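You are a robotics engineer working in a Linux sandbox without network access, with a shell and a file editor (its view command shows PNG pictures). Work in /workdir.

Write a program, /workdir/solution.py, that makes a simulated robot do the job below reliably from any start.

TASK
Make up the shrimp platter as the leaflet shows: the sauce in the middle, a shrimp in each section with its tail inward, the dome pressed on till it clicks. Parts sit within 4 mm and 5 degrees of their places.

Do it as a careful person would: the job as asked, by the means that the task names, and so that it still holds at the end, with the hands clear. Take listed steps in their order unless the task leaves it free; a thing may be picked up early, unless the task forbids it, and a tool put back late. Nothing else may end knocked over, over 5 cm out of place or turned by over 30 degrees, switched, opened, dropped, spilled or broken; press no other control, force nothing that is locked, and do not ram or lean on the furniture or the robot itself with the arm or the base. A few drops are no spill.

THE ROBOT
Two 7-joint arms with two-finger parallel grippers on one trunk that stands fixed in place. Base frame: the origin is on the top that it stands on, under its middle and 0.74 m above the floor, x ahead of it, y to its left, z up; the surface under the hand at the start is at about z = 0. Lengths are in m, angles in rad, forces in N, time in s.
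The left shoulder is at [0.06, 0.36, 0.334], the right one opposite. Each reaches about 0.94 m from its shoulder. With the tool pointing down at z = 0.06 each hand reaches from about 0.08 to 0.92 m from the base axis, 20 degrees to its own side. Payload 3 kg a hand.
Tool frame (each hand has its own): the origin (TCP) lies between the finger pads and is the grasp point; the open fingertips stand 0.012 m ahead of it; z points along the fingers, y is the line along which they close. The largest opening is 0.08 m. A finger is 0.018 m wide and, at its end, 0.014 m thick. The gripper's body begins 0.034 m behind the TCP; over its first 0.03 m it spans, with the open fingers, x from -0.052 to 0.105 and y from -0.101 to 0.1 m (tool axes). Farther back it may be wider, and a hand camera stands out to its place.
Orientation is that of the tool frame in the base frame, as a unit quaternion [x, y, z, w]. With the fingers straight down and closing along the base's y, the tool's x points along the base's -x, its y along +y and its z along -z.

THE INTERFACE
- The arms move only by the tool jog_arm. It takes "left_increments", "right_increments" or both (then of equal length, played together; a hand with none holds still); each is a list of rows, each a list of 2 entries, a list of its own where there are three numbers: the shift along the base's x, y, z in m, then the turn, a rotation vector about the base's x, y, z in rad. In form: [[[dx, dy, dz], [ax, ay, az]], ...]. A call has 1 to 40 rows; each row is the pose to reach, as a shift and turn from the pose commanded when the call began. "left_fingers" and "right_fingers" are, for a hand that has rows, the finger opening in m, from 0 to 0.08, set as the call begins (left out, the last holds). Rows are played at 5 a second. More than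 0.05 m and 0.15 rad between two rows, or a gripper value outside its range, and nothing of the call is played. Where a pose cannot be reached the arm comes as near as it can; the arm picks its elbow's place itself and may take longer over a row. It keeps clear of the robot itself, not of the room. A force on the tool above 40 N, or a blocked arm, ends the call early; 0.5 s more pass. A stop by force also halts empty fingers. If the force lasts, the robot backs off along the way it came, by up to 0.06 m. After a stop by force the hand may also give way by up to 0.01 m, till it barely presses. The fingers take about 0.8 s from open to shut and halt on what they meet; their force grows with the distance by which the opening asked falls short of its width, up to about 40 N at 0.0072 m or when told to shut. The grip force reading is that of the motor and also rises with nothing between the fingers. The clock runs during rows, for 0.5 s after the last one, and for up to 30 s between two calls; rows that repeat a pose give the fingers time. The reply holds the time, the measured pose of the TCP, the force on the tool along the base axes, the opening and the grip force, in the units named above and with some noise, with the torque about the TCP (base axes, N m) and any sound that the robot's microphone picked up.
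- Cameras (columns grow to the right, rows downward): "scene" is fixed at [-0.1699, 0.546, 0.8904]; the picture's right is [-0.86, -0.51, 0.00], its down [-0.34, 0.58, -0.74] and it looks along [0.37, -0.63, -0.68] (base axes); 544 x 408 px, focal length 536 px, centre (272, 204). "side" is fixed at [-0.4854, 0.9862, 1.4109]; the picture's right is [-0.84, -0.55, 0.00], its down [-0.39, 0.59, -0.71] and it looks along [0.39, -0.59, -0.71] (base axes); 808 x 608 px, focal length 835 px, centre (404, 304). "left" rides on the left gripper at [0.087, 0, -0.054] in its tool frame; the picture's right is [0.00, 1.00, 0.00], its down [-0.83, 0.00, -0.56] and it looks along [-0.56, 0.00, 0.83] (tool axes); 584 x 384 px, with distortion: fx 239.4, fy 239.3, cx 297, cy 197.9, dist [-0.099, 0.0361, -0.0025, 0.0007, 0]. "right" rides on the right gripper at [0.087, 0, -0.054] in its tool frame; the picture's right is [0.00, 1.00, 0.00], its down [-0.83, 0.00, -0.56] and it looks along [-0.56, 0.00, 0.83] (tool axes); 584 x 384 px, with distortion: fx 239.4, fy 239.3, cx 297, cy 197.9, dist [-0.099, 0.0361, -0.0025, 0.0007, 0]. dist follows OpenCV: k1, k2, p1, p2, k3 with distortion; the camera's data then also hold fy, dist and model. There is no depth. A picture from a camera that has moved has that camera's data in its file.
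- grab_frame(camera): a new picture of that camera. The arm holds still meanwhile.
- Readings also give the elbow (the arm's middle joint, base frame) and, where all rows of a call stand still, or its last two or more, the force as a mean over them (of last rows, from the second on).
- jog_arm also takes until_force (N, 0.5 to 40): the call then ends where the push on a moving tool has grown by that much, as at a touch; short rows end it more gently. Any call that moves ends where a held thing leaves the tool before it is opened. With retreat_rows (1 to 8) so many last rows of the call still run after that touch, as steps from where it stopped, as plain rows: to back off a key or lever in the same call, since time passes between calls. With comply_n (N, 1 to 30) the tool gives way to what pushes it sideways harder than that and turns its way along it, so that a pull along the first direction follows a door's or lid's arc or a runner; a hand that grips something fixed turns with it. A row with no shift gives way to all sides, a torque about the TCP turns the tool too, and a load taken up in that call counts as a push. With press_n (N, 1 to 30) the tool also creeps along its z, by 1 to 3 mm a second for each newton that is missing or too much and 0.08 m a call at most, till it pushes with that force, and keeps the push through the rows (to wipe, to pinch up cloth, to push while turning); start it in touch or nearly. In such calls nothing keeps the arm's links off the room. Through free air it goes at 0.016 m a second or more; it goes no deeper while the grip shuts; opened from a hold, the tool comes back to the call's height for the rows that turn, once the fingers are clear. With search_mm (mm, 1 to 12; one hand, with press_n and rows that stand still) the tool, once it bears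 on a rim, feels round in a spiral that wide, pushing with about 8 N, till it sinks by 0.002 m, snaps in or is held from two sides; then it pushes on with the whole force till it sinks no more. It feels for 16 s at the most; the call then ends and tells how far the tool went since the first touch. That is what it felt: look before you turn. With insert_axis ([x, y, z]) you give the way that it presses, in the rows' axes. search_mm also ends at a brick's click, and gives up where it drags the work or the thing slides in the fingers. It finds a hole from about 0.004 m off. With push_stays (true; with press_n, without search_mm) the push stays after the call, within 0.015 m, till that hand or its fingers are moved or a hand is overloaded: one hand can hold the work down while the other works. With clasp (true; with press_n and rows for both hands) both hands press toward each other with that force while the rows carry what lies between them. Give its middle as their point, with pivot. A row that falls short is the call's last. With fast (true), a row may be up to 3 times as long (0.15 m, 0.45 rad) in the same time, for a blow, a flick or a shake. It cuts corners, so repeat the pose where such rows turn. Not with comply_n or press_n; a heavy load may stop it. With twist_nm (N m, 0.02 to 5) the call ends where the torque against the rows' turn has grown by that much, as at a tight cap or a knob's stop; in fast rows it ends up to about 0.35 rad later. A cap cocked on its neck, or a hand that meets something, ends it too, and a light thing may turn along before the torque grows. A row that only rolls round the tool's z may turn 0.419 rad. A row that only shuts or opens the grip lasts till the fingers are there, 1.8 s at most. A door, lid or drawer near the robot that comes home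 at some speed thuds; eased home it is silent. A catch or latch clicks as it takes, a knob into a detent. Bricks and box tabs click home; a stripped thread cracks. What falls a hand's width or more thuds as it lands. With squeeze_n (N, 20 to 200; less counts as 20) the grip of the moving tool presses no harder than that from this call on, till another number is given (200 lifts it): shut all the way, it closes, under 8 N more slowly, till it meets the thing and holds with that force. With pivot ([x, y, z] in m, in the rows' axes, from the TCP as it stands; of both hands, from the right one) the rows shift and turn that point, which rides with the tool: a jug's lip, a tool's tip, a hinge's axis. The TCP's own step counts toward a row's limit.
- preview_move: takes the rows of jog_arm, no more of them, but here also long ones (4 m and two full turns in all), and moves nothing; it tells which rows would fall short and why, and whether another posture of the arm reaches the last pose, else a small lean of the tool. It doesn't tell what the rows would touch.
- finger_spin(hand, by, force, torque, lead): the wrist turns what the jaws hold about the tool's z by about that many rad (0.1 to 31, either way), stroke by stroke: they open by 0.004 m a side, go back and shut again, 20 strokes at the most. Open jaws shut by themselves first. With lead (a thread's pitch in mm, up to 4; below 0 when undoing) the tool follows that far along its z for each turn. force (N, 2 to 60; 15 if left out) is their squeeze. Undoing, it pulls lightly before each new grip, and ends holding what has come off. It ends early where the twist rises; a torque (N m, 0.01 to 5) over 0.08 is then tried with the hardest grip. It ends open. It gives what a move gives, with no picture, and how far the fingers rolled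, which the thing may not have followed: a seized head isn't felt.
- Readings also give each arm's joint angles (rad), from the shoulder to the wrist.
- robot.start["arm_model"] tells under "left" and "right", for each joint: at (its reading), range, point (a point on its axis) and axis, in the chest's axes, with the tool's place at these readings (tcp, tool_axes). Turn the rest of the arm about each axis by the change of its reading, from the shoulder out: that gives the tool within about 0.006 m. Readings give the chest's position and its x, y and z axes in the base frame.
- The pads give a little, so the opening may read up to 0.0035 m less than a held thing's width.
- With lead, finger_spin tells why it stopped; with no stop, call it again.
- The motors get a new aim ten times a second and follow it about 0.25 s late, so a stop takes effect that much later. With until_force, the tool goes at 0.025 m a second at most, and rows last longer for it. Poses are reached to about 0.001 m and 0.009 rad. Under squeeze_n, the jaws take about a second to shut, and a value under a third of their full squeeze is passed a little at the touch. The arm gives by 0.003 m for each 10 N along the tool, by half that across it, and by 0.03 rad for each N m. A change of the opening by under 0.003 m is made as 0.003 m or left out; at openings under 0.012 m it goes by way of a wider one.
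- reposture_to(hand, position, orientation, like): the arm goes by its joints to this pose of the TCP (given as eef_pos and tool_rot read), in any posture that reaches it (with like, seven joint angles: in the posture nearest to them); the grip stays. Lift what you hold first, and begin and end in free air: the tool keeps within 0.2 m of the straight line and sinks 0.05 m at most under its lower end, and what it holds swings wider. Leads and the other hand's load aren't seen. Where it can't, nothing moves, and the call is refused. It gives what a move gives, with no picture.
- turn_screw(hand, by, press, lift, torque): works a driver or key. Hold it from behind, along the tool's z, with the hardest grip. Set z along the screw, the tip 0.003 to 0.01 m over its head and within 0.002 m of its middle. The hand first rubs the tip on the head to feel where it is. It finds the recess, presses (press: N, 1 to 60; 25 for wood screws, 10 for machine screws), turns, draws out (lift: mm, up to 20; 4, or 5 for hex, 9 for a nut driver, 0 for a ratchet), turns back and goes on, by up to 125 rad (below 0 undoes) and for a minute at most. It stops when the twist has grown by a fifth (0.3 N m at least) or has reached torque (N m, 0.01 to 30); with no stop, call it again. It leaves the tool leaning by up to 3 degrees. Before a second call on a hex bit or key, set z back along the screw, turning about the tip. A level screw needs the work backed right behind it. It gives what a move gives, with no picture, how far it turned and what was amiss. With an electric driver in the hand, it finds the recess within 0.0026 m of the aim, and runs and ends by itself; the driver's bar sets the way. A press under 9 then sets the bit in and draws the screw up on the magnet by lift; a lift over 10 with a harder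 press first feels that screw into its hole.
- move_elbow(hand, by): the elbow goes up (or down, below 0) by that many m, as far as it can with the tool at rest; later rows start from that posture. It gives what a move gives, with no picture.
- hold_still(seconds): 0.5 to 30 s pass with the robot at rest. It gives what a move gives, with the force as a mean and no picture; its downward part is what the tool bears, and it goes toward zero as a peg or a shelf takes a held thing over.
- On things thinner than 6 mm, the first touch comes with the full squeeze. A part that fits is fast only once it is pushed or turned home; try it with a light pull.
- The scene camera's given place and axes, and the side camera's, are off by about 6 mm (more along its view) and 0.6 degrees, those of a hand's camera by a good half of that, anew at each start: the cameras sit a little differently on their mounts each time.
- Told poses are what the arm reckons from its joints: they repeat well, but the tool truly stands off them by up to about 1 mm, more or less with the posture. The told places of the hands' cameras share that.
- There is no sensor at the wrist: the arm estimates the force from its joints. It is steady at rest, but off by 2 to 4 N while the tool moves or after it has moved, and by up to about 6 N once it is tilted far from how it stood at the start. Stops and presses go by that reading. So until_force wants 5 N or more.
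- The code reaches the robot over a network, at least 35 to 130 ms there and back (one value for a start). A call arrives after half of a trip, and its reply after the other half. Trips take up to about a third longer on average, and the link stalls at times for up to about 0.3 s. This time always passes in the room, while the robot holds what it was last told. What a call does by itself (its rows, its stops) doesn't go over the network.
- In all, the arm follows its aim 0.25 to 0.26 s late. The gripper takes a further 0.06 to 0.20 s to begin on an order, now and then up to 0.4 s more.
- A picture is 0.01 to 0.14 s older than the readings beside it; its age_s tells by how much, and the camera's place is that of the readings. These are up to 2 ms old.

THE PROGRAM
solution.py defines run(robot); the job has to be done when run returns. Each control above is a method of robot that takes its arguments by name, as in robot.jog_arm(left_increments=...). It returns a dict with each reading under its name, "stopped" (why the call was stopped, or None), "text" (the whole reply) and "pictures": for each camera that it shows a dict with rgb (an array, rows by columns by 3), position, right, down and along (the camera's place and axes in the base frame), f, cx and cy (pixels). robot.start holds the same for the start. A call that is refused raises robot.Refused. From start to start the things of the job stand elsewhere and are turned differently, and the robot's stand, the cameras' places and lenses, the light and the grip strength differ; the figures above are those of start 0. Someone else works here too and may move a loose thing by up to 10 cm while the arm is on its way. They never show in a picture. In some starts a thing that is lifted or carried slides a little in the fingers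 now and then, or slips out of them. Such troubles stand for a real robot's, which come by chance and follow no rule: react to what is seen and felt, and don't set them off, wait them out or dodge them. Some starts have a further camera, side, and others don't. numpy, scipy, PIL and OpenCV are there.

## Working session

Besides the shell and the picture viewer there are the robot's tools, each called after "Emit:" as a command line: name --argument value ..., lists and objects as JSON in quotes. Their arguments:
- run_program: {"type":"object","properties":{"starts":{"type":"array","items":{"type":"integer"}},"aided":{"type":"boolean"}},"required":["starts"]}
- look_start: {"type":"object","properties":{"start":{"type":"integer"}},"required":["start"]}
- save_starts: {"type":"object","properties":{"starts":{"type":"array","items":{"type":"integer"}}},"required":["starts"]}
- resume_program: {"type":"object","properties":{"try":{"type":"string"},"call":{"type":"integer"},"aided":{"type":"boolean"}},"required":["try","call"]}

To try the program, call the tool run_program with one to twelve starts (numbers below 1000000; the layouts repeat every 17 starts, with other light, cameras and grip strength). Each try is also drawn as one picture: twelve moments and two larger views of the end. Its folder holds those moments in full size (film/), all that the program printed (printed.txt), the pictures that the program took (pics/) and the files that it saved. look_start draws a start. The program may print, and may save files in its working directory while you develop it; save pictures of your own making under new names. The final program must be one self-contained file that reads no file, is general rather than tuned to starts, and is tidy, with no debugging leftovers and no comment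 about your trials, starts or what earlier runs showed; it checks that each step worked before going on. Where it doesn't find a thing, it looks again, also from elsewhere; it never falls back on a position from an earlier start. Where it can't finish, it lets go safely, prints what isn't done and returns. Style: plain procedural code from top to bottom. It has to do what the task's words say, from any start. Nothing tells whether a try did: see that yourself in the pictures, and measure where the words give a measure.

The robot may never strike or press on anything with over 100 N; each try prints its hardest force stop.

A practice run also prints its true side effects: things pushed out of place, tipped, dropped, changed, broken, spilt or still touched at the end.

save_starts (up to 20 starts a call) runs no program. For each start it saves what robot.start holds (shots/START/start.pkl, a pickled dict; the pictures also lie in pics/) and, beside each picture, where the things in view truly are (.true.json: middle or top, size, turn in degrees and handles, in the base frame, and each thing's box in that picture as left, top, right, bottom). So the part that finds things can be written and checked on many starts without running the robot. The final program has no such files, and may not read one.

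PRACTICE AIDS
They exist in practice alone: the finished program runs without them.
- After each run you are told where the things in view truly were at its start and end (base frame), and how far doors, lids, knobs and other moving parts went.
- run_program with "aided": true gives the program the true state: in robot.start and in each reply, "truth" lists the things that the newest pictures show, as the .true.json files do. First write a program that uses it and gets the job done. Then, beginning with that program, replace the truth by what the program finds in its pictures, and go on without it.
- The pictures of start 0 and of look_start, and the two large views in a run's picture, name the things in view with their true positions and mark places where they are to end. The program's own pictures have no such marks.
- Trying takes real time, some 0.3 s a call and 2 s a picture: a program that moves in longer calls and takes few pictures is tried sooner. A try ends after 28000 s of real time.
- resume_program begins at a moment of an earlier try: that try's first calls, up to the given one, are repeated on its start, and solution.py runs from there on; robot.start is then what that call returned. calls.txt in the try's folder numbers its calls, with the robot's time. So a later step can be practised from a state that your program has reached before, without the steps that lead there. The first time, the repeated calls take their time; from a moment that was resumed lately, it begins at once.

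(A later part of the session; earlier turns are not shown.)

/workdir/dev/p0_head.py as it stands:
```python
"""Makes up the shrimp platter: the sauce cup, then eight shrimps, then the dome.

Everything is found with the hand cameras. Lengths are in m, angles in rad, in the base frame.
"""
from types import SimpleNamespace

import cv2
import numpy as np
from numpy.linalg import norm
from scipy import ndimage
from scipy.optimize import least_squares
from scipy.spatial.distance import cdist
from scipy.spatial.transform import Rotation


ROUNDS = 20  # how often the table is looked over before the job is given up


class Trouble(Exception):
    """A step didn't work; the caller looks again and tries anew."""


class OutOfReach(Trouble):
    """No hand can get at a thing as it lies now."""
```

View /workdir/runs/044_start321/film.png

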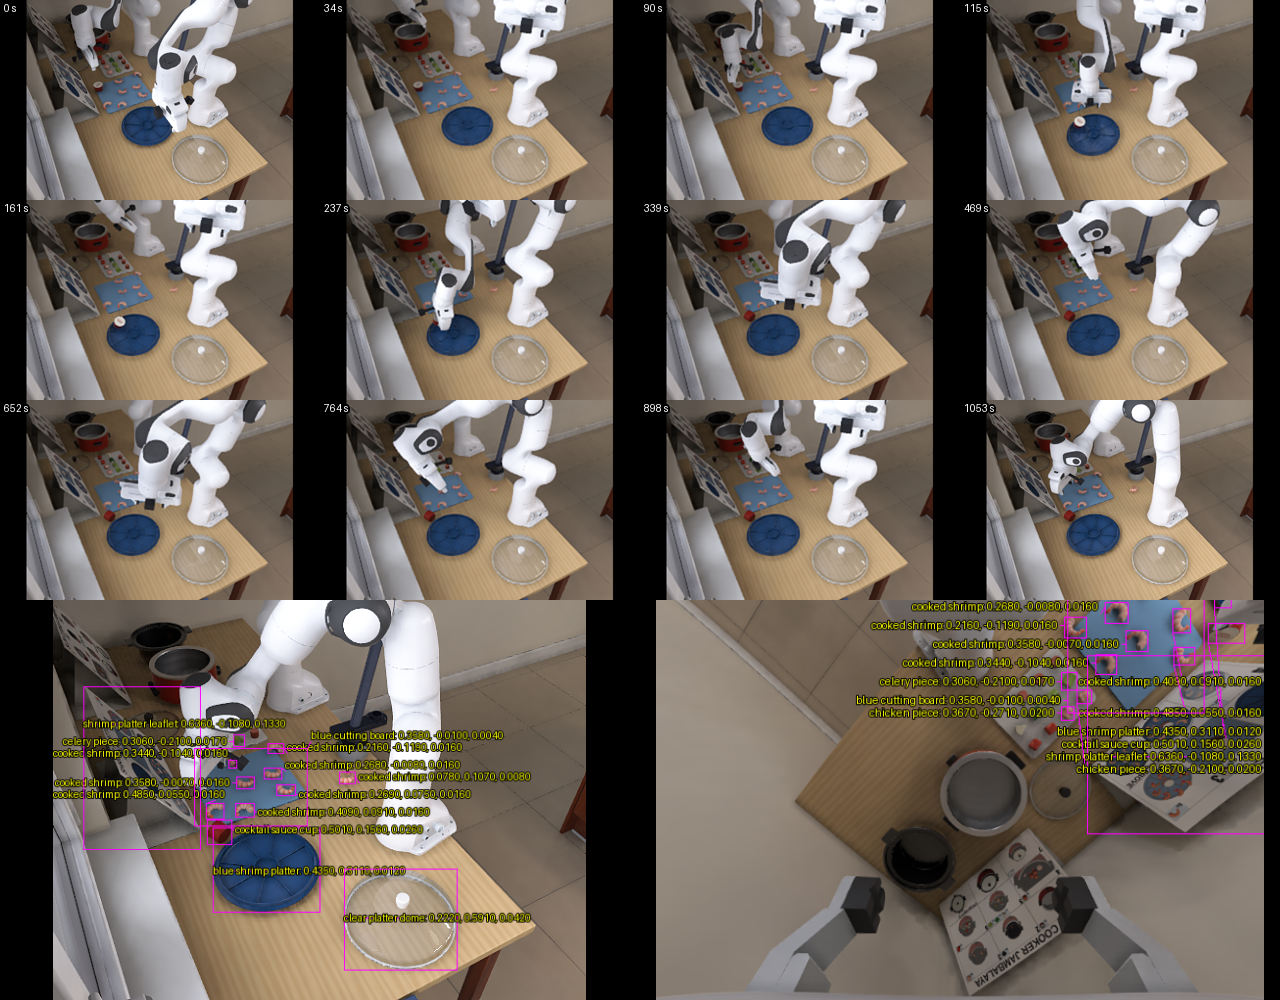

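```bash
cd /workdir/dev; wc -l p*.py; cat mk.sh; cat p4_find.py
```

```text
   26 p0_head.py
  176 p1_arm.py
  166 p2_move.py
  193 p3_see.py
  199 p4_find.py
  254 p5_things.py
  263 p6_grip.py
  306 p7_job.py
   25 plan.py
   50 plat.py
   26 plat2.py
   25 probe.py
 1709 total
#!/bin/bash
cd /workdir/dev; ./build.sh p0_head.py p1_arm.py p2_move.py p3_see.py p4_find.py p5_things.py p6_grip.py p7_job.py "$@"
# ---------------------------------------------------------------- finding the things

def grid(middle, half, cell):
    """x, y of the cells of a map."""
    xs, ys = (np.arange(m - h, m + h + cell / 2, cell) for m, h in zip(middle, half))
    return np.stack(np.meshgrid(xs, ys, indexing='ij'), -1)


TABLE_CELL = 0.002
TABLE = grid((0.35, 0.06), (0.39, 0.74), TABLE_CELL)


def plan_view(pictures, tone, cells, height):
    """A tone on a level plane, and where it was seen; steep views count most."""
    P = np.dstack([cells, np.full(cells.shape[:2], height)])
    total = weights = 0
    for picture in pictures:
        uv = project(picture, P)
        rays = P - picture.position
        weight = (pixels(picture.free, uv) > 0.99) * (rays[..., 2] / norm(rays, axis=2)) ** 16
        total = total + weight * pixels(getattr(picture, tone), uv)
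        weights = weights + weight
    return (total / (weights + 1e-12)).astype(np.float32), weights > 1e-6


def match(view, seen, inside, around, faint, enough=0.8):
    """How well a view is high on one mask and low on the other, from -1 to 1; contrast under faint counts less."""
    def moments(mask):
        weight, first, second = (cv2.filter2D(seen * view ** power, -1, np.float32(mask / mask.sum()),
                                              borderType=cv2.BORDER_CONSTANT) for power in range(3))
        return weight, first / (weight + 1e-4), second / (weight + 1e-4)
    (seen_inside, high, high_square), (seen_around, low, low_square) = moments(inside), moments(around)
    spread = (high_square + low_square) / 2 - ((high + low) / 2) ** 2
    score = (high - low) / 2 / np.sqrt(np.maximum(spread, 0) + faint ** 2)
    return score * (np.minimum(seen_inside, seen_around) > enough)


def band(inner, outer, size, cell):
    radius = norm(grid((0, 0), [cell * round(size / cell)] * 2, cell), axis=2)
    return (radius >= inner) & (radius < outer)


def best_cell(score, cells):
    return cells[np.unravel_index(score.argmax(), score.shape)], score.max()


def level_pose(xy, z=0.0, yaw=0.0):
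    return np.array([xy[0], xy[1], z, yaw, 0, 0])


def on_table(job, cells):
    """The cells that lie before the leaflet and the wall and beside the robot."""
    clear = room_gap(job, np.dstack([cells, np.zeros(cells.shape[:2])])) > 0.008
    return clear & (beside_feet(cells) > -0.005) & (norm(cells, axis=2) > 0.055)


def find_leaflet(job, pictures):
    """The foot of the leaflet: a straight edge from wood to paper, 0.42 m long, with blue print behind it."""
    blue, seen = plan_view(pictures, 'blue', TABLE, 0.0)
    paper = np.float32((blue > 0.2) & (blue < 0.8)) - np.float32(blue > 0.8) * 0.5
    printed = np.roll(ndimage.uniform_filter(np.float32(blue > 0.8), (30, 200)), -25, axis=0) > 0.03
    likely = printed & (abs(TABLE[..., 0] - 0.49) < 0.15) & (abs(TABLE[..., 1]) < 0.55)
    best = (0.5, None)
    for yaw in np.radians(np.arange(-8, 8.1, 1)):
        x, y = np.moveaxis(grid((0, 0), (0.06, 0.26), TABLE_CELL) @ about('z', yaw)[:2, :2], 2, 0)
        inside = (x >= 0) & (x < 0.012) & (abs(y) < 0.21)
        around = (x > -0.012) & (x < 0.012) & (abs(y) < 0.25) & ~inside
        xy, score = best_cell(match(paper, seen, inside, around, 0.1) * likely, TABLE)
        if score > best[0]:
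            best = score, SimpleNamespace(foot=np.r_[xy, 0], yaw=yaw, half_width=0.215)
    return best[1]


def spot_platter(job, pictures):
    cells = TABLE[::2, ::2]
    blue, seen = plan_view(pictures, 'blue', cells, 0.014)
    score = match(np.clip(blue, 0, 1.5), seen, band(0.1, 0.13, 0.16, 0.004), band(0.138, 0.155, 0.16, 0.004), 0.5)
    xy, score = best_cell(score * on_table(job, cells), cells)
    if score < 0.5:
        raise Trouble('the platter is not seen')
    return level_pose(xy)


def section_angle(pictures, platter):
    """The direction of one of the platter's sections: halfway between two ribs."""
    angle = np.radians(np.arange(0, 360, 0.25))
    ring = np.c_[np.cos(angle), np.sin(angle), 0 * angle]
    P = platter[:3] + np.arange(0.045, 0.112, 0.002)[:, None, None] * ring + 0.0105 * UP
    profile = 0
    for picture in pictures:
        uv = project(picture, P)
        light = np.log(pixels(picture.rgb, uv).sum(2) + 20)
        plain = (pixels(picture.free, uv) > 0.99) & (pixels(picture.blue, uv) > 0.8)
        plain = ndimage.minimum_filter(plain, (3, 21), mode='wrap')
        slope = np.minimum(abs(np.roll(light, 1, 1) - np.roll(light, -1, 1)), 0.15) * plain
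        profile = profile + slope.reshape(-1, 180).sum(0) / (plain.reshape(-1, 180).sum(0) + 10)
    return angle[ndimage.gaussian_filter1d(profile, 6, mode='wrap').argmax()] - np.pi / 8


def calibrate(job, pictures, platter):
    """Finds how the cameras sit on the hands, from the platter's outline in views from several sides."""
    platter = platter.copy()
    mounts = [job.mount[hand] for hand in SIDE]
    expected = np.array([0.002, 0.002, 0.004, 0.006, 0.006, 0.006])
    for reach in (10, 6, 3, 2):
        edges = [find_edges(picture, PLATTER, platter, reach) for picture in pictures]

        def errors(x):
            platter[:2], mounts[0][:], mounts[1][:] = x[:2], x[2:8], x[8:]
            off = np.concatenate([misses(picture, platter, edge) for picture, edge in zip(pictures, edges)])
            return np.r_[0.25 * softened(off, 0.2 * reach), mounts[0] / expected, mounts[1] / expected]
        errors(least_squares(errors, np.r_[platter[:2], mounts[0], mounts[1]], x_scale=0.001, max_nfev=15).x)
    return platter


def bluer_than_wood(job, pictures, by):
    blue, seen = plan_view(pictures, 'blue', TABLE, 0.008)
    off_platter = norm(TABLE - job.platter[:2], axis=2) > 0.142
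    return (cv2.medianBlur(blue, 5) > by) & seen & on_table(job, TABLE) & off_platter


def find_board(job, pictures):
    """The cutting board, as a rectangle."""
    patches, count = ndimage.label(ndimage.binary_opening(bluer_than_wood(job, pictures, 0.65), iterations=4))
    boxes = [cv2.minAreaRect(TABLE[patches == k + 1].astype(np.float32)) for k in range(count)]
    boxes = [box for box in boxes if norm(np.sort(box[1]) - [0.255, 0.28]) < 0.05]
    if not boxes:
        return None
    middle, size, turn = min(boxes, key=lambda box: norm(np.sort(box[1]) - [0.255, 0.28]))
    return SimpleNamespace(middle=np.array(middle), half=np.array(size) / 2, axes=about('z', np.radians(turn))[:2, :2])


def find_clutter(job, pictures):
    """A map of what stands on the table and isn't part of the job."""
    other = bluer_than_wood(job, pictures, 0.25) & ~on_board(job.board, TABLE, 0.01)
    for thing in things(job):
        other &= norm(TABLE - thing.pose[:2], axis=2) > thing.kind.radius + 0.005
    return ndimage.binary_erosion(ndimage.binary_closing(other, iterations=10), iterations=4)


def on_board(board, xy, margin):
    return (abs((xy - board.middle) @ board.axes) < board.half + margin).all(-1)


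def spot_cup(job, pictures, cells):
    white, seen = plan_view(pictures, 'white', cells, 0.042)
    score = match(white, seen, band(0.019, 0.026, 0.04, TABLE_CELL), band(0.03, 0.037, 0.04, TABLE_CELL), 0.1)
    xy, score = best_cell(score * on_table(job, cells), cells)
    return [SimpleNamespace(kind=A_CUP, pose=level_pose(xy, 0.006))] if score > 0.5 else []


def spot_dome(job, pictures, cells):
    """What looks most like the dome's rim and knob, on the table and at two heights over it."""
    beside = band(0.116, 0.122, 0.14, TABLE_CELL) | band(0.132, 0.138, 0.14, TABLE_CELL)
    found = []
    for height in (0, 0.014, 0.028):
        white, seen = plan_view(pictures, 'white', cells, height + 0.005)
        rim = match(np.clip(white - cv2.GaussianBlur(white, (0, 0), 4), -0.15, 0.15), seen,
                    band(0.125, 0.129, 0.14, TABLE_CELL), beside, 0.01, 0.5)
        white, seen = plan_view(pictures, 'white', cells, height + 0.08)
        knob = match(white, seen, band(0, 0.012, 0.03, TABLE_CELL), band(0.02, 0.028, 0.03, TABLE_CELL), 0.05, 0.5)
        xy, score = best_cell((rim + ndimage.maximum_filter(knob, 3)) * on_table(job, cells), cells)
        if score > 0.8:
            found.append(SimpleNamespace(kind=A_DOME, pose=level_pose(xy, height)))
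    return found


def plan_mask(shape, yaw):
    half = round(0.042 / TABLE_CELL)
    mask = np.zeros((2 * half + 1,) * 2, np.uint8)
    corners = ((shape.rings @ about('z', yaw).T)[..., 1::-1] / TABLE_CELL + half) * 16
    for k in range(len(corners) - 1):
        cv2.fillConvexPoly(mask, cv2.convexHull(corners[k:k + 2].reshape(-1, 2).astype(np.int32)), 1, shift=4)
    return mask > 0


def spot_shrimps(job, pictures, cells, least=0.55, enough=0.45):
    """What looks like a shrimp, either side up, the best first."""
    pink, seen = plan_view(pictures, 'pink', cells, 0.012)
    pink = np.clip(cv2.GaussianBlur(pink, (0, 0), 0.8), -0.1, 0.2)
    ways = [(kind, yaw) for kind in (A_SHRIMP, AN_UPTURNED_SHRIMP) for yaw in np.radians(np.arange(0, 360, 10))]
    score, way = np.zeros(pink.shape), np.zeros(pink.shape, int)
    for k, (kind, yaw) in enumerate(ways):
        mask = plan_mask(kind.shapes[0], yaw)
        around = (ndimage.distance_transform_edt(~mask) < 5) & ~ndimage.binary_dilation(mask)
        alike = match(pink, seen, ndimage.binary_erosion(mask), around, 0.03, enough)
        way[alike > score] = k
        score = np.maximum(score, alike)
    score *= on_table(job, cells)
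    found = []
    while score.max() > least:
        peak = np.unravel_index(score.argmax(), score.shape)
        kind, yaw = ways[way[peak]]
        found.append(SimpleNamespace(kind=kind, pose=level_pose(cells[peak], 0.005, yaw), score=score[peak],
                                     measured=False))
        score[norm(cells - cells[peak], axis=2) < 0.028] = 0
    return found
```

```bash
cd /workdir/dev; cat p5_things.py
```

```text
# ---------------------------------------------------------------- the things and their places

def grips(use, holds, pitches, follows=(0.26,), tilt=0, flips=(0, np.pi), clearance=0.002):
    """Ways to take a thing. A hold is the point between the pads (mm, in the thing's axes), the direction in which
    they close (degrees), the opening to come with and the width there (mm), and its cost."""
    return [SimpleNamespace(use=use, point=np.array([x, y, z]) / 1000, opening=opening / 1000, width=width / 1000,
                            axes=about('z', np.radians(direction - 90)) @ about('x', tilt) @ pointing_down(flip),
                            pitch=np.radians(pitch), follow=follow, clearance=clearance, cost=cost + abs(pitch) / 12)
            for x, y, z, direction, opening, width, cost in holds
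            for flip in flips for pitch in pitches for follow in follows]


def shrimp_grips(use, side):
    """With one finger in its hollow a shrimp is held exactly, and there is room to let go in a section.

    Fingers that point toward its thin tail hold it less well. To take it off the platter the hand tilts, so that the
    outer finger gets over the rib. Holds on its head or over its length only fetch it from where that can't be done;
    out of a corner, the shut fingers drag it.
    """
    mirror = np.array([1, side, 1, side, 1, 1, 1])
    hollow, low, over_rib = mirror * [[(-3.5, 7, 7, 95, 30, 20, 0)], [(-3.5, 7, 6, 95, 30, 20, 0)],
                                      [(-3.5, 7, 7, 95, 27, 20, 1.5)]]
    head = mirror * [(18, -14, 7, 0, 31, 21, 5.3), (18, -11, 7, 15, 31, 21, 5), (19, -10, 7, 30, 32, 23, 5.3),
                     (21, -9, 7, 45, 33, 24.5, 5.8), (19, -4, 7, 60, 35, 27, 6.3)]
    length = mirror * [(2, -6, 5, 150, 70, 53, 7.5), (4, -4, 5, 135, 68, 51, 7.5), (1, -7, 5, 165, 70, 53, 9)]
    narrow = mirror * [(18, -18, 7, 0, 26, 21, 7), (20, -15, 7, 15, 26, 21, 7), (16, -4, 7, 30, 28, 23, 7),
                       (20, -11, 7, 30, 28, 23, 7), (14, -1, 7, 45, 30, 25, 7), (22, -10, 7, 45, 29, 24, 7),
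                       (12, 1, 7, 60, 33, 27.5, 7.5), (13, 1, 7, 75, 36, 31, 8), (9, 0, 5, 120, 55, 48, 10),
                       (10, 1, 5, 135, 57, 51, 10), (-21, -13, 3.5, 0, 19, 13, 10)]
    hooks = mirror * [(-10, -6.5, 18.5, 0, 0, 0, 6), (-8, -10, 18.5, 15, 0, 0, 6), (-11, -3, 18.5, -15, 0, 0, 6)]
    in_hollow = (grips(use, hollow, (0, -8, 8), (0.26, 0.12, 0))
                 + grips(use, low, (-16, 16), (0.26, 0.12, 0), clearance=0)
                 + grips(use, over_rib, (0, -12, 12), [0.3], tilt=0.1, clearance=-0.001)
                 + grips('fetch', hollow, (-24, 24, -36), (0.26, 0), clearance=0))
    for grip in in_hollow:
        toward_tail = -(grip.axes @ about('y', -grip.pitch))[0, 2]
        grip.cost += 15 * max(0, toward_tail - 0.18)
    return (in_hollow + grips('fetch', [*head, *length], (0, -12, 12, -24, 24, -36), (0.26, 0), clearance=0.0005)
            + grips('fetch', narrow, (0, -15, 15), (0.26, 0), clearance=0)
            + grips('drag', hooks, [30], [0], flips=[np.pi * (side < 0)]))


def columns_of(shape):
    rings, middles = shape.rings, shape.rings.mean(1)
    return np.c_[middles[:, :2], rings[..., 2].max(1), norm(rings[:, 0] - middles, axis=1) + 0.001,
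                 np.ptp(rings[..., 2], axis=1) / 2]


# For each kind: how it is spotted and fitted, the share of its outline that must show, the lean up to which it counts
# as level, the height at which it is carried, by how much and with what force at most the fingers squeeze it, its
# upright columns (x, y, top, radius, height of the rounding at the top), and its grips.
A_SHRIMP = SimpleNamespace(
    name='shrimp', side=1, spot=spot_shrimps, shapes=[SHRIMP], free=FREE, share=0.63, level=0.16, radius=0.034,
    middle=0.008, carried=0.052, squeeze=0.007, force=20, columns=columns_of(SHRIMP), grips=shrimp_grips('place', 1))
AN_UPTURNED_SHRIMP = SimpleNamespace(**{**vars(A_SHRIMP), **dict(
    side=-1, shapes=[UPTURNED], level=0, columns=columns_of(UPTURNED),
    grips=shrimp_grips('fetch', -1) + grips('turn', [(18, 14, 7, 0, 31, 21, -2)], (25, 20), flips=[0]))})
A_CUP = SimpleNamespace(
    name='sauce cup', spot=spot_cup, shapes=[CUP_LID], free=ROUND, share=0.63, level=0.06, radius=0.04,
    middle=0.018, carried=0.04, squeeze=0.004, force=20, columns=np.array([[0, 0, 0.038, 0.03, 0]]),
    grips=grips('place', [(0, 0, 20, turn, 76, 55, 0) for turn in range(0, 180, 20)], (0, -15, 15, -30)))
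A_DOME = SimpleNamespace(
    name='dome', spot=spot_dome, shapes=[DOME_RIM, DOME_KNOB], free=ROUND, share=0.42, level=0.02, radius=0.135,
    middle=0.042, carried=0.055, squeeze=0.008, force=200,
    columns=np.array([[0, 0, 0.066, 0.132, 0], [0, 0, 0.086, 0.018, 0]]),
    grips=grips('place', [(0, 0, 71, turn, 56, 28, 0) for turn in range(0, 180, 30)], (0, -8, -16, 8)))


def things(job):
    return [job.cup, job.dome] + job.shrimps


def middle(thing):
    return placed(thing.pose, thing.kind.middle * UP)


def sections(job):
    """The poses in which the shrimps are to lie: head outward, tail inward."""
    return [level_pose(job.platter[:3] + about('z', yaw) @ [0.0865, 0.002, 0], 0.007, yaw)
            for yaw in job.platter[3] + np.arange(8) * np.pi / 4]


def off_centre(job, thing):
    return norm(middle(thing)[:2] - job.platter[:2])


def cup_is_in(job):
    return off_centre(job, job.cup) < 0.0028 and lean_of(job.cup.pose) < 0.06 and job.cup.pose[2] < 0.011


def shrimp_is_in(job, shrimp):
    return shrimp.measured and shrimp.kind is A_SHRIMP and lean_of(shrimp.pose) < 0.07 and any(
        norm(middle(shrimp)[:2] - place[:2]) < 0.0025 and abs(wrap(shrimp.pose[3] - place[3])) < 0.055
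        for place in sections(job))


def free_sections(job, shrimp):
    return [place for place in sections(job)
            if all(norm(other.pose[:2] - place[:2]) > 0.045 for other in job.shrimps if other is not shrimp)]


def ground(job, xy, without):
    """The height of what lies at these places, leaving out one thing."""
    local = xy - job.platter[:2]
    radius = norm(local, axis=-1)
    rib = abs(wrap(np.arctan2(local[..., 1], local[..., 0]) - job.platter[3] - np.pi / 8, np.pi / 4)) * radius < 0.003
    height = np.select([radius < 0.027, radius < 0.034, radius < 0.115, radius < 0.122, radius < 0.136],
                       [0.007, 0.02, 0.007 + 0.006 * rib, 0.024, 0.014], 0.008 * on_board(job.board, xy, 0.002))
    for thing in things(job):
        if thing is not without:
            tops, (radii, rounding) = placed(thing.pose, thing.kind.columns[:, :3]), thing.kind.columns[:, 3:].T
            inward = np.maximum(1 - ((xy[..., None, :] - tops[:, :2]) ** 2).sum(-1) / radii ** 2, 0)
            height = np.maximum(height, ((tops[:, 2] - rounding * (1 - np.sqrt(inward))) * (inward > 0)).max(-1))
    return height


def ground_under(job, thing, kind, pose):
    return ground(job, placed(pose, kind.columns[:, :3])[:, :2], thing)


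def fit_thing(job, pictures, thing, guess, reaches=(12, 8, 5, 3, 2)):
    """Fits a thing's outline from a guess: share, kind and pose. One that lies level is set on what is under it.

    A shrimp that was only spotted may lie the other side up.
    """
    ways = [(guess.kind, guess.pose)]
    if guess.kind.name == 'shrimp' and not guess.measured:
        ways.append((AN_UPTURNED_SHRIMP if guess.kind is A_SHRIMP else A_SHRIMP, guess.pose + [0, 0, 0, np.pi, 0, 0]))
    pose, share, kind, start = max(((*fit(pictures, kind.shapes, start, kind.free, reaches), kind, start)
                                    for kind, start in ways), key=lambda entry: entry[1])
    flat, under = [entry for entry in kind.free if entry in FLAT], ground_under(job, thing, kind, pose)
    rest = under[abs(under - pose[2]).argmin()]
    if lean_of(pose) < kind.level * (1 if np.ptp(under) == 0 else 0.5) and abs(rest - pose[2]) < 0.004:
        pose, share = fit(pictures, kind.shapes, level_pose(pose, rest, pose[3]), flat, (4, 2))
    elif kind is A_SHRIMP and share < 0.8:
        level, level_share = fit(pictures, kind.shapes, level_pose(start, under.min(), start[3]), flat, reaches)
        if level_share > share - 0.07 and (ground_under(job, thing, kind, level) == under.min()).all():
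            pose, share = level, level_share
    if kind.name == 'shrimp':
        body = placed(pose, kind.shapes[0].rings.mean(1))[None]
        share *= min(1, max(pixels(picture.free, project(picture, body)).mean() for picture in pictures) / 0.6)
    likely = -0.008 < pose[2] < under.max() + 0.015 + 0.03 * (kind is A_DOME) and lean_of(pose) < 1
    return share * likely, kind, pose


def without_others(job, pictures, shrimp=None):
    """The pictures with the cup and the measured shrimps masked out: they hide the edges of a shrimp beside them."""
    others = [job.cup] + [other for other in job.shrimps if other.measured and other is not shrimp]
    masked = []
    for picture in pictures:
        free = np.ones_like(picture.free)
        for other in others:
            rings = project(picture, placed(other.pose, other.kind.shapes[0].rings)).round().astype(np.int32)
            for pair in zip(rings, rings[1:]):
                cv2.fillConvexPoly(free, cv2.convexHull(np.concatenate(pair)), 0)
        masked.append(SimpleNamespace(**{**vars(picture), 'free': picture.free * cv2.erode(free, np.ones((7, 7)))}))
    return masked


def locate(job, pictures, thing):
    """Finds a thing anew in close pictures, where it was or near by."""
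    if thing.kind.name == 'shrimp':
        pictures = without_others(job, pictures, thing)
    found = [fit_thing(job, pictures, thing, thing)]
    if found[0][0] < 0.78:
        cells = grid(thing.pose[:2], [0.11 + thing.kind.radius] * 2, TABLE_CELL)
        others = [other for other in job.shrimps + [job.cup] if other is not thing and thing.kind.name == 'shrimp']
        found += [fit_thing(job, pictures, thing, guess) for guess in thing.kind.spot(job, pictures, cells)
                  if all(norm((guess.pose - other.pose)[:2]) > 0.022 for other in others)]
    share, kind, pose = max(found, key=lambda entry: entry[0])
    thing.measured = share > kind.share
    if not thing.measured:
        raise Trouble(f'the {kind.name} is not where it was seen')
    thing.kind, thing.pose = kind, pose


def locate_platter(job, pictures):
    """Checks that the platter still stands where it did; views from several sides refine its place."""
    pose, share = fit(pictures, [PLATTER], job.platter, ACROSS, (5, 3, 2))
    if share < 0.3 or norm(pose[:2] - job.platter[:2]) > 0.006:
        raise Trouble('the platter is not where it was seen')
    if len(pictures) > 1:
        job.platter = pose


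def look_at_platter(job, hand):
    toward = np.arctan2(*(job.platter[:3] - shoulder(hand))[1::-1])
    pictures = []
    for turn, pitch, height in ((-1.4, -0.35, 0.25), (0, -0.45, 0.21), (1.4, -0.35, 0.25)):
        camera = job.platter[:3] + about('z', toward + turn) @ [-0.015 - 0.12 * height, 0, height]
        pictures += look_from(job, hand, camera, toward + turn, pitch)
    return pictures


def check_platter(job, pictures):
    """Measures the platter and all that lies on it; the later searches are for shrimps that touch others."""
    if not pictures:
        raise Trouble('no view of the platter can be had')
    locate_platter(job, pictures)
    job.platter[3] = section_angle(pictures, job.platter)
    if off_centre(job, job.cup) < 0.13:
        locate(job, pictures, job.cup)
    elsewhere, job.shrimps = [shrimp for shrimp in job.shrimps if off_centre(job, shrimp) > 0.12], []
    cells = grid(job.platter[:2], (0.18, 0.18), TABLE_CELL)
    for least in (0.85, 0.55, 0.55):
        for shrimp in spot_shrimps(job, without_others(job, pictures), cells, least):
            if 0.02 < off_centre(job, shrimp) < 0.14 and len(job.shrimps) < 8:
                share, shrimp.kind, shrimp.pose = fit_thing(job, without_others(job, pictures), shrimp, shrimp)
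                shrimp.measured = share > shrimp.kind.share
                job.shrimps += [shrimp] * int(shrimp.measured)
    job.shrimps += [shrimp for shrimp in elsewhere
                    if all(norm((shrimp.pose - other.pose)[:2]) > 0.015 for other in job.shrimps)]
    del job.shrimps[8:]


def look_over_table(job):
    """Finds the leaflet and the dome in wide views, which it returns; each time it looks from other places."""
    views = (0.38, 0.1, 0.45, 0, -0.35), (0.34, 0.46, 0.45, 0, -0.35), (0.2, 0.15, 0.4, -0.5, -0.6)
    pictures = []
    for hand, side in SIDE.items():
        for x, y, z, yaw, pitch in views:
            change = job.random.uniform(-1, 1, 4) * [0.03, 0.05, 0.02, 0.25] * (job.looks > 0)
            pictures += look_from(job, hand, [x, y * side, z] + change[:3], yaw * side + change[3], pitch)
    job.looks += 1
    job.leaflet = find_leaflet(job, pictures) or job.leaflet
    guesses = spot_dome(job, pictures, TABLE) + [job.dome] * (job.dome is not None)
    pose, share = max((fit(pictures, A_DOME.shapes, guess.pose, ROUND) for guess in guesses),
                      key=lambda entry: entry[1], default=(None, 0))
    if share < 0.48:
        raise Trouble('the dome is not seen')
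    on_the_table = lean_of(pose) < 0.04 and pose[2] < 0.01
    job.dome = SimpleNamespace(kind=A_DOME, pose=level_pose(pose) if on_the_table else pose)
    return pictures


def find_the_rest(job, pictures):
    """Finds the platter, the board, the cup and the shrimps."""
    job.platter = spot_platter(job, pictures)
    job.board = find_board(job, pictures) or job.board
    cups = spot_cup(job, pictures, TABLE)
    if not (cups and job.board):
        raise Trouble('the sauce cup or the cutting board is not seen')
    job.cup = cups[0]
    close = look_at_platter(job, 'right') + look_at_platter(job, 'left')
    job.platter = calibrate(job, pictures + close, job.platter)
    job.shrimps, spots = [], spot_shrimps(job, pictures, TABLE, 0.6, 0.8)
    for spot in spots:
        share, spot.kind, spot.pose = fit_thing(job, pictures, spot, spot, (4, 3, 2))
        spot.score += share
    job.shrimps = sorted((spot for spot in spots if spot.score > 1.3), key=lambda spot: -spot.score)
    check_platter(job, close)
    job.clutter = find_clutter(job, pictures)
```

```bash
cd /workdir/dev; cat p6_grip.py
```

```text
# ---------------------------------------------------------------- taking and setting down

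def cluttered(job, xy):
    return pixels(job.clutter.astype(np.float32), ((xy - TABLE[0, 0]) / TABLE_CELL)[None, :, ::-1])[0] > 0.5


def hand_points(grip):
    """Points on the underside of the hand, in its axes: first those of the fingertips, then the others."""
    tips = [[x, s * y, 0.012] for s in (-1, 1) for x in np.linspace(-0.009, 0.009, 5)
            for y in np.linspace(grip.width / 2, grip.opening / 2 + 0.014, 7)]
    flanks = [[x, s * (grip.opening / 2 + out), z] for s in (-1, 1) for x in (-0.01, 0.01)
              for out, z in ((0.018, 0), (0.026, -0.012))]
    body = [[x, y, -0.034] for x in (-0.02, 0.02) for y in np.linspace(-0.1, 0.1, 11)]
    body += [[x, y, -0.037] for x in (-0.05, 0.06, 0.08, 0.1) for y in (-0.02, 0, 0.02)]
    return np.array(tips), np.array(flanks + body)


def tool_for(pose, grip):
    """The tool's pose for a grip on a thing at this pose; it follows the thing's lean, sideways only so far."""
    axes = (about('z', pose[3]) if grip.use in ('turn', 'drag') else axes_of(pose)) @ grip.axes
    roll = np.arctan(axes[2, 1] / axes[2, 2])
    axes = axes @ about('x', np.clip(roll, -grip.follow, grip.follow) - roll) @ about('y', -grip.pitch)
    return placed(pose, grip.point) - 0.0085 * axes[:, 2], axes


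def rise_for(job, thing, points, clearance):
    """By how much points must be raised to clear all but one thing."""
    return max(0, (ground(job, points[:, :2], thing) + clearance - points[:, 2]).max())


def grip_place(job, thing, grip):
    """The tool's pose for a grip, raised off what lies under it, and what the grip costs there."""
    p, R = tool_for(thing.pose, grip)
    tips, body = (p + points @ R.T for points in hand_points(grip))
    rise = rise_for(job, thing, tips, grip.clearance)
    if rise > 0.006 or rise_for(job, thing, body, 0.003) > rise:
        return p, R, np.inf
    low = np.r_[tips, body][np.r_[tips, body][:, 2] < 0.038]
    askew = abs((R.T @ axes_of(thing.pose) @ grip.axes)[1, 2])
    cost = grip.cost + 1000 * rise * (1 + rise / 0.0015) + 4000 * askew ** 2 * grip.width
    return p + rise * UP, R, cost + 4 * cluttered(job, np.r_[low[:, :2], [p[:2]]]).any()


def doubt(tried, hand, p, R):
    """A cost for a grip that is like those which were tried before."""
    return sum(1 + (hand == hand0 and np.trace(R0.T @ R) > 2.98)
               for hand0, p0, R0 in tried if norm(p - p0) < 0.016 and abs(R[:, 1] @ R0[:, 1]) > 0.96)


def mistrust(job):
    """The last grip has failed: it counts as three tries."""
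    job.tried += job.tried[-1:] * 2


def choose_grip(job, thing, onward, tried):
    """The easiest hand, grip and posture to take a thing with; onward tells what it costs to go on from there."""
    options = sorted(((*grip_place(job, thing, grip), grip) for grip in thing.kind.grips), key=lambda option: option[2])
    least, best = np.inf, None
    for p, R, cost, grip in options:
        if cost >= least:
            break
        for hand in SIDE:
            effort, q = approach_posture(job, hand, p, R, -0.07 * R[:, 2])
            total = cost + effort + doubt(tried, hand, p, R)
            if total < least:
                total += 0.1 * abs(q - joints(job, hand)).max() + onward(hand, grip, q)
                if total < least:
                    least, best = total, (hand, grip, q)
    if best is None:
        job.tried = tried + [(None, thing.pose[:3], np.eye(3))] * 3
        raise OutOfReach(f'no hand can get at the {thing.kind.name}')
    return best


def shift_of(kind, pose, earlier):
    return norm(placed(pose, kind.columns[:, :3]) - placed(earlier, kind.columns[:, :3]), axis=1).max()


def come_over(job, thing, onward):
    """Brings a hand over a thing, till two looks in a row agree on how it lies."""
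    tried, pictures, changed = job.tried, [], True
    for _ in range(8):
        if changed:
            hand, grip, q = choose_grip(job, thing, onward, tried)
        p, R, cost = grip_place(job, thing, grip)
        job.tried = tried + [(hand, p, R)]
        go_to(job, hand, p - (0.07 if changed else 0.045) * R[:, 2], R, q if changed else joints(job, hand), grip.opening)
        kind, earlier, close = thing.kind, thing.pose, not changed
        pictures.append(take_picture(job, hand))
        locate(job, pictures[-1:], thing)
        if thing.kind is not kind or norm((thing.pose - earlier)[:2]) > 0.006:
            pictures = pictures[-1:]
        elif len(pictures) > 1 and lean_of(thing.pose) + lean_of(earlier) > 0:
            locate(job, pictures[-4:], thing)
        changed = (thing.kind is not kind or shift_of(kind, thing.pose, earlier) > 0.009 or norm((thing.pose - earlier)[4:]) > 0.1
                   or grip_place(job, thing, grip)[2] > cost + 2)
        if close and not changed and len(pictures) > 1:
            return hand, grip
    raise Trouble(f'the {thing.kind.name} does not lie still')


def pinch(job, hand, grip, kind):
    """Asks the fingers to shut past the thing's width; returns that opening, or None if they meet nothing."""
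    for narrower in (0, 0.004)[:1 if grip.use == 'place' else 2]:
        asked = max(grip.width - kind.squeeze - narrower, 0.007)
        gap = set_fingers(job, hand, asked, rows=5, squeeze_n=kind.force)
        if gap - asked > 0.4 * kind.squeeze and job.now[hand + '_gripper_force'] > 4:
            return asked
    return None


def drag_way(shrimp):
    return 0.055 * shrimp.kind.side * about('z', shrimp.pose[3])[:, 1]


def drag(job, hand, shrimp):
    """Pulls a shrimp along the table with the fingertips that dip into its hollow."""
    p, R = tool_pose(job, hand)
    slide(job, hand, p + drag_way(shrimp), R, step=0.004, until_force=8)
    shrimp.pose = level_pose(shrimp.pose[:3] + 0.85 * (tool_pose(job, hand)[0] - p), *shrimp.pose[2:4])


def take(job, thing, onward):
    """Grips a thing where it lies."""
    for _ in range(4):
        hand, grip = come_over(job, thing, onward)
        p, R, _ = grip_place(job, thing, grip)
        if not in_reach(job, hand, p, R):
            continue
        slide(job, hand, p - 0.018 * R[:, 2], R, step=0.005, until_force=8)
        if not job.now['stopped'] and feel_down(job, hand, p, R) < 0.003:
            if grip.use == 'drag':
                drag(job, hand, thing)
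            elif asked := pinch(job, hand, grip, thing.kind):
                back = 0.2 * UP - 0.8 * R[:, 2]
                back *= max(0.02, thing.kind.carried - thing.pose[2]) / back[2]
                job.held = SimpleNamespace(
                    thing=thing, hand=hand, grip=grip, asked=asked, gap=job.now[hand + '_finger_gap'], given_up=False,
                    taken=(p, R), lifted=(p + back, R), inside=(tool_pose(job, hand), thing.pose))
                return job.held
            else:
                set_fingers(job, hand, grip.opening)
                mistrust(job)
        draw_back(job, hand, 0.05)
    raise Trouble(f'the {thing.kind.name} could not be gripped')


def has_slipped(job):
    held = job.held
    return job.now[held.hand + '_finger_gap'] - held.asked < 0.3 * (held.gap - held.asked)


def seen_in_hand(picture, kind, pose):
    """A held thing's pose: as reckoned, unless the picture clearly shows that it has slid down or turned."""
    near, share = fit([picture], kind.shapes[:1], pose, kind.free, (3, 2))
    fits = [fit([picture], kind.shapes[:1], pose - [0, 0, slid, 0, 0, 0], kind.free, (16, 10, 6, 3, 2))
            for slid in (0, 0.007, 0.014)]
    seen, best = max(fits + [(near, share)], key=lambda entry: entry[1])
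    unmoved = share if shift_of(kind, near, pose) < 0.0025 else 0
    return seen if best > max(0.7, unmoved + 0.15) and shift_of(kind, seen, pose) > 0.0025 else pose


def follow_hold(job, picture=None):
    """Checks the hold and sets the held thing's pose from the tool's, and from a picture: it may have slid."""
    held, kind = job.held, job.held.thing.kind
    if has_slipped(job) and not held.given_up:
        mistrust(job)
        raise Trouble(f'the {kind.name} has slipped out of the fingers')
    (p0, R0), pose = held.inside
    p, R = tool_pose(job, held.hand)
    axes = R @ R0.T @ axes_of(pose)
    lean = np.cross(UP, axes[:, 2]) / np.sinc(np.arccos(min(axes[2, 2], 1)) / np.pi)
    level = Rotation.from_rotvec(-lean).as_matrix() @ axes
    pose = np.r_[p + R @ R0.T @ (pose[:3] - p0), np.arctan2(level[1, 0], level[0, 0]), lean[:2]]
    if picture is not None:
        pose = seen_in_hand(picture, kind, pose)
    held.thing.pose, held.inside = pose, ((p, R), pose)


def lift(job):
    slide(job, job.held.hand, *job.held.lifted, step=0.008)
    follow_hold(job)


def level_way(job, hand, q, goal, axes, radius):
    """The cost and the postures of a low, even way to a pose of the tool, for a load of this radius."""
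    p, R = link_frames(hand, q)[-1]
    turn = axes @ R.T
    yaw = np.arctan2(turn[1, 0] - turn[0, 1], turn[0, 0] + turn[1, 1])
    rest = Rotation.from_matrix(R.T @ about('z', -yaw) @ axes).as_rotvec()
    best = (np.inf, None)
    for bend in (0, 0.15, -0.15, 0.3, -0.3):
        for turn in (yaw, yaw - 2 * np.pi * np.sign(yaw)):
            parts = np.linspace(0, 1, int(max(norm(goal - p) / 0.06, abs(turn) / 0.4, norm(rest) / 0.2)) + 2)[1:, None]
            points = p + parts * (goal - p) + bend * np.sin(np.pi * parts) * np.cross(UP, goal - p)
            way = [q]
            for (part,), point in zip(parts, points):
                between = about('z', turn * part) @ R @ Rotation.from_rotvec(rest * part).as_matrix()
                way.append(easiest_posture(job, hand, point, between, way[-1])[1])
                if way[-1] is None:
                    break
            else:
                gap = np.minimum(beside_feet(points), room_gap(job, points * [1, 1, 0] + 0.04 * UP)).min() - radius
                cost = strain(job, hand, np.array(way[1:])).mean() + 0.1 * abs(turn) + 200 * max(0.015 - gap, 0)
                if cost < best[0]:
                    best = cost, way[1:]
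        if best[0] < 1:
            break
    return best


def carry(job, p, R, q):
    """Carries the held thing low and gently; if there is no such way, the arm swings to the posture q."""
    held = job.held
    way = level_way(job, held.hand, joints(job, held.hand), p, R, held.thing.kind.radius)[1]
    if way:
        make_room(job, held.hand, way)
        for q in way:
            turn_joints(job, held.hand, q)
            follow_hold(job)
    elif q is None:
        raise Trouble(f'there is no way to carry the {held.thing.kind.name}')
    go_to(job, held.hand, p, R, joints(job, held.hand) if way else q)
    follow_hold(job)


def carry_over(job, place, q):
    held = job.held
    carry(job, *tool_for(level_pose(place, held.thing.kind.carried, place[3]), held.grip), q)


def look_at_load(job):
    """Over the platter: checks its place and the load; the fingers hide too much of a shrimp to measure it."""
    picture = take_picture(job, job.held.hand)
    follow_hold(job, None if job.held.thing.kind is A_SHRIMP else picture)
    locate_platter(job, [picture])


def tool_to_place(job, place):
    """The tool's pose that brings the held thing to a place, or as low over it as the fingertips allow."""
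    held = job.held
    p, R = tool_pose(job, held.hand)
    turn = axes_of(place) @ axes_of(held.thing.pose).T
    p, R = place[:3] + turn @ (p - held.thing.pose[:3]), turn @ R
    return p + rise_for(job, held.thing, p + hand_points(held.grip)[0] @ R.T, 0.001) * UP, R


def lower(job, p, R):
    """Lowers the held thing till it is at the pose or touches close over it."""
    hand = job.held.hand
    slide(job, hand, p + 0.015 * UP, R, step=0.006, until_force=8)
    follow_hold(job)
    short = feel_down(job, hand, p, R)
    follow_hold(job)
    if short > 0.008:
        raise Trouble(f'something is in the way of the {job.held.thing.kind.name}')


def release(job, opening):
    hand = job.held.hand
    set_fingers(job, hand, opening)
    job.held = None
    draw_back(job, hand, 0.06)
```

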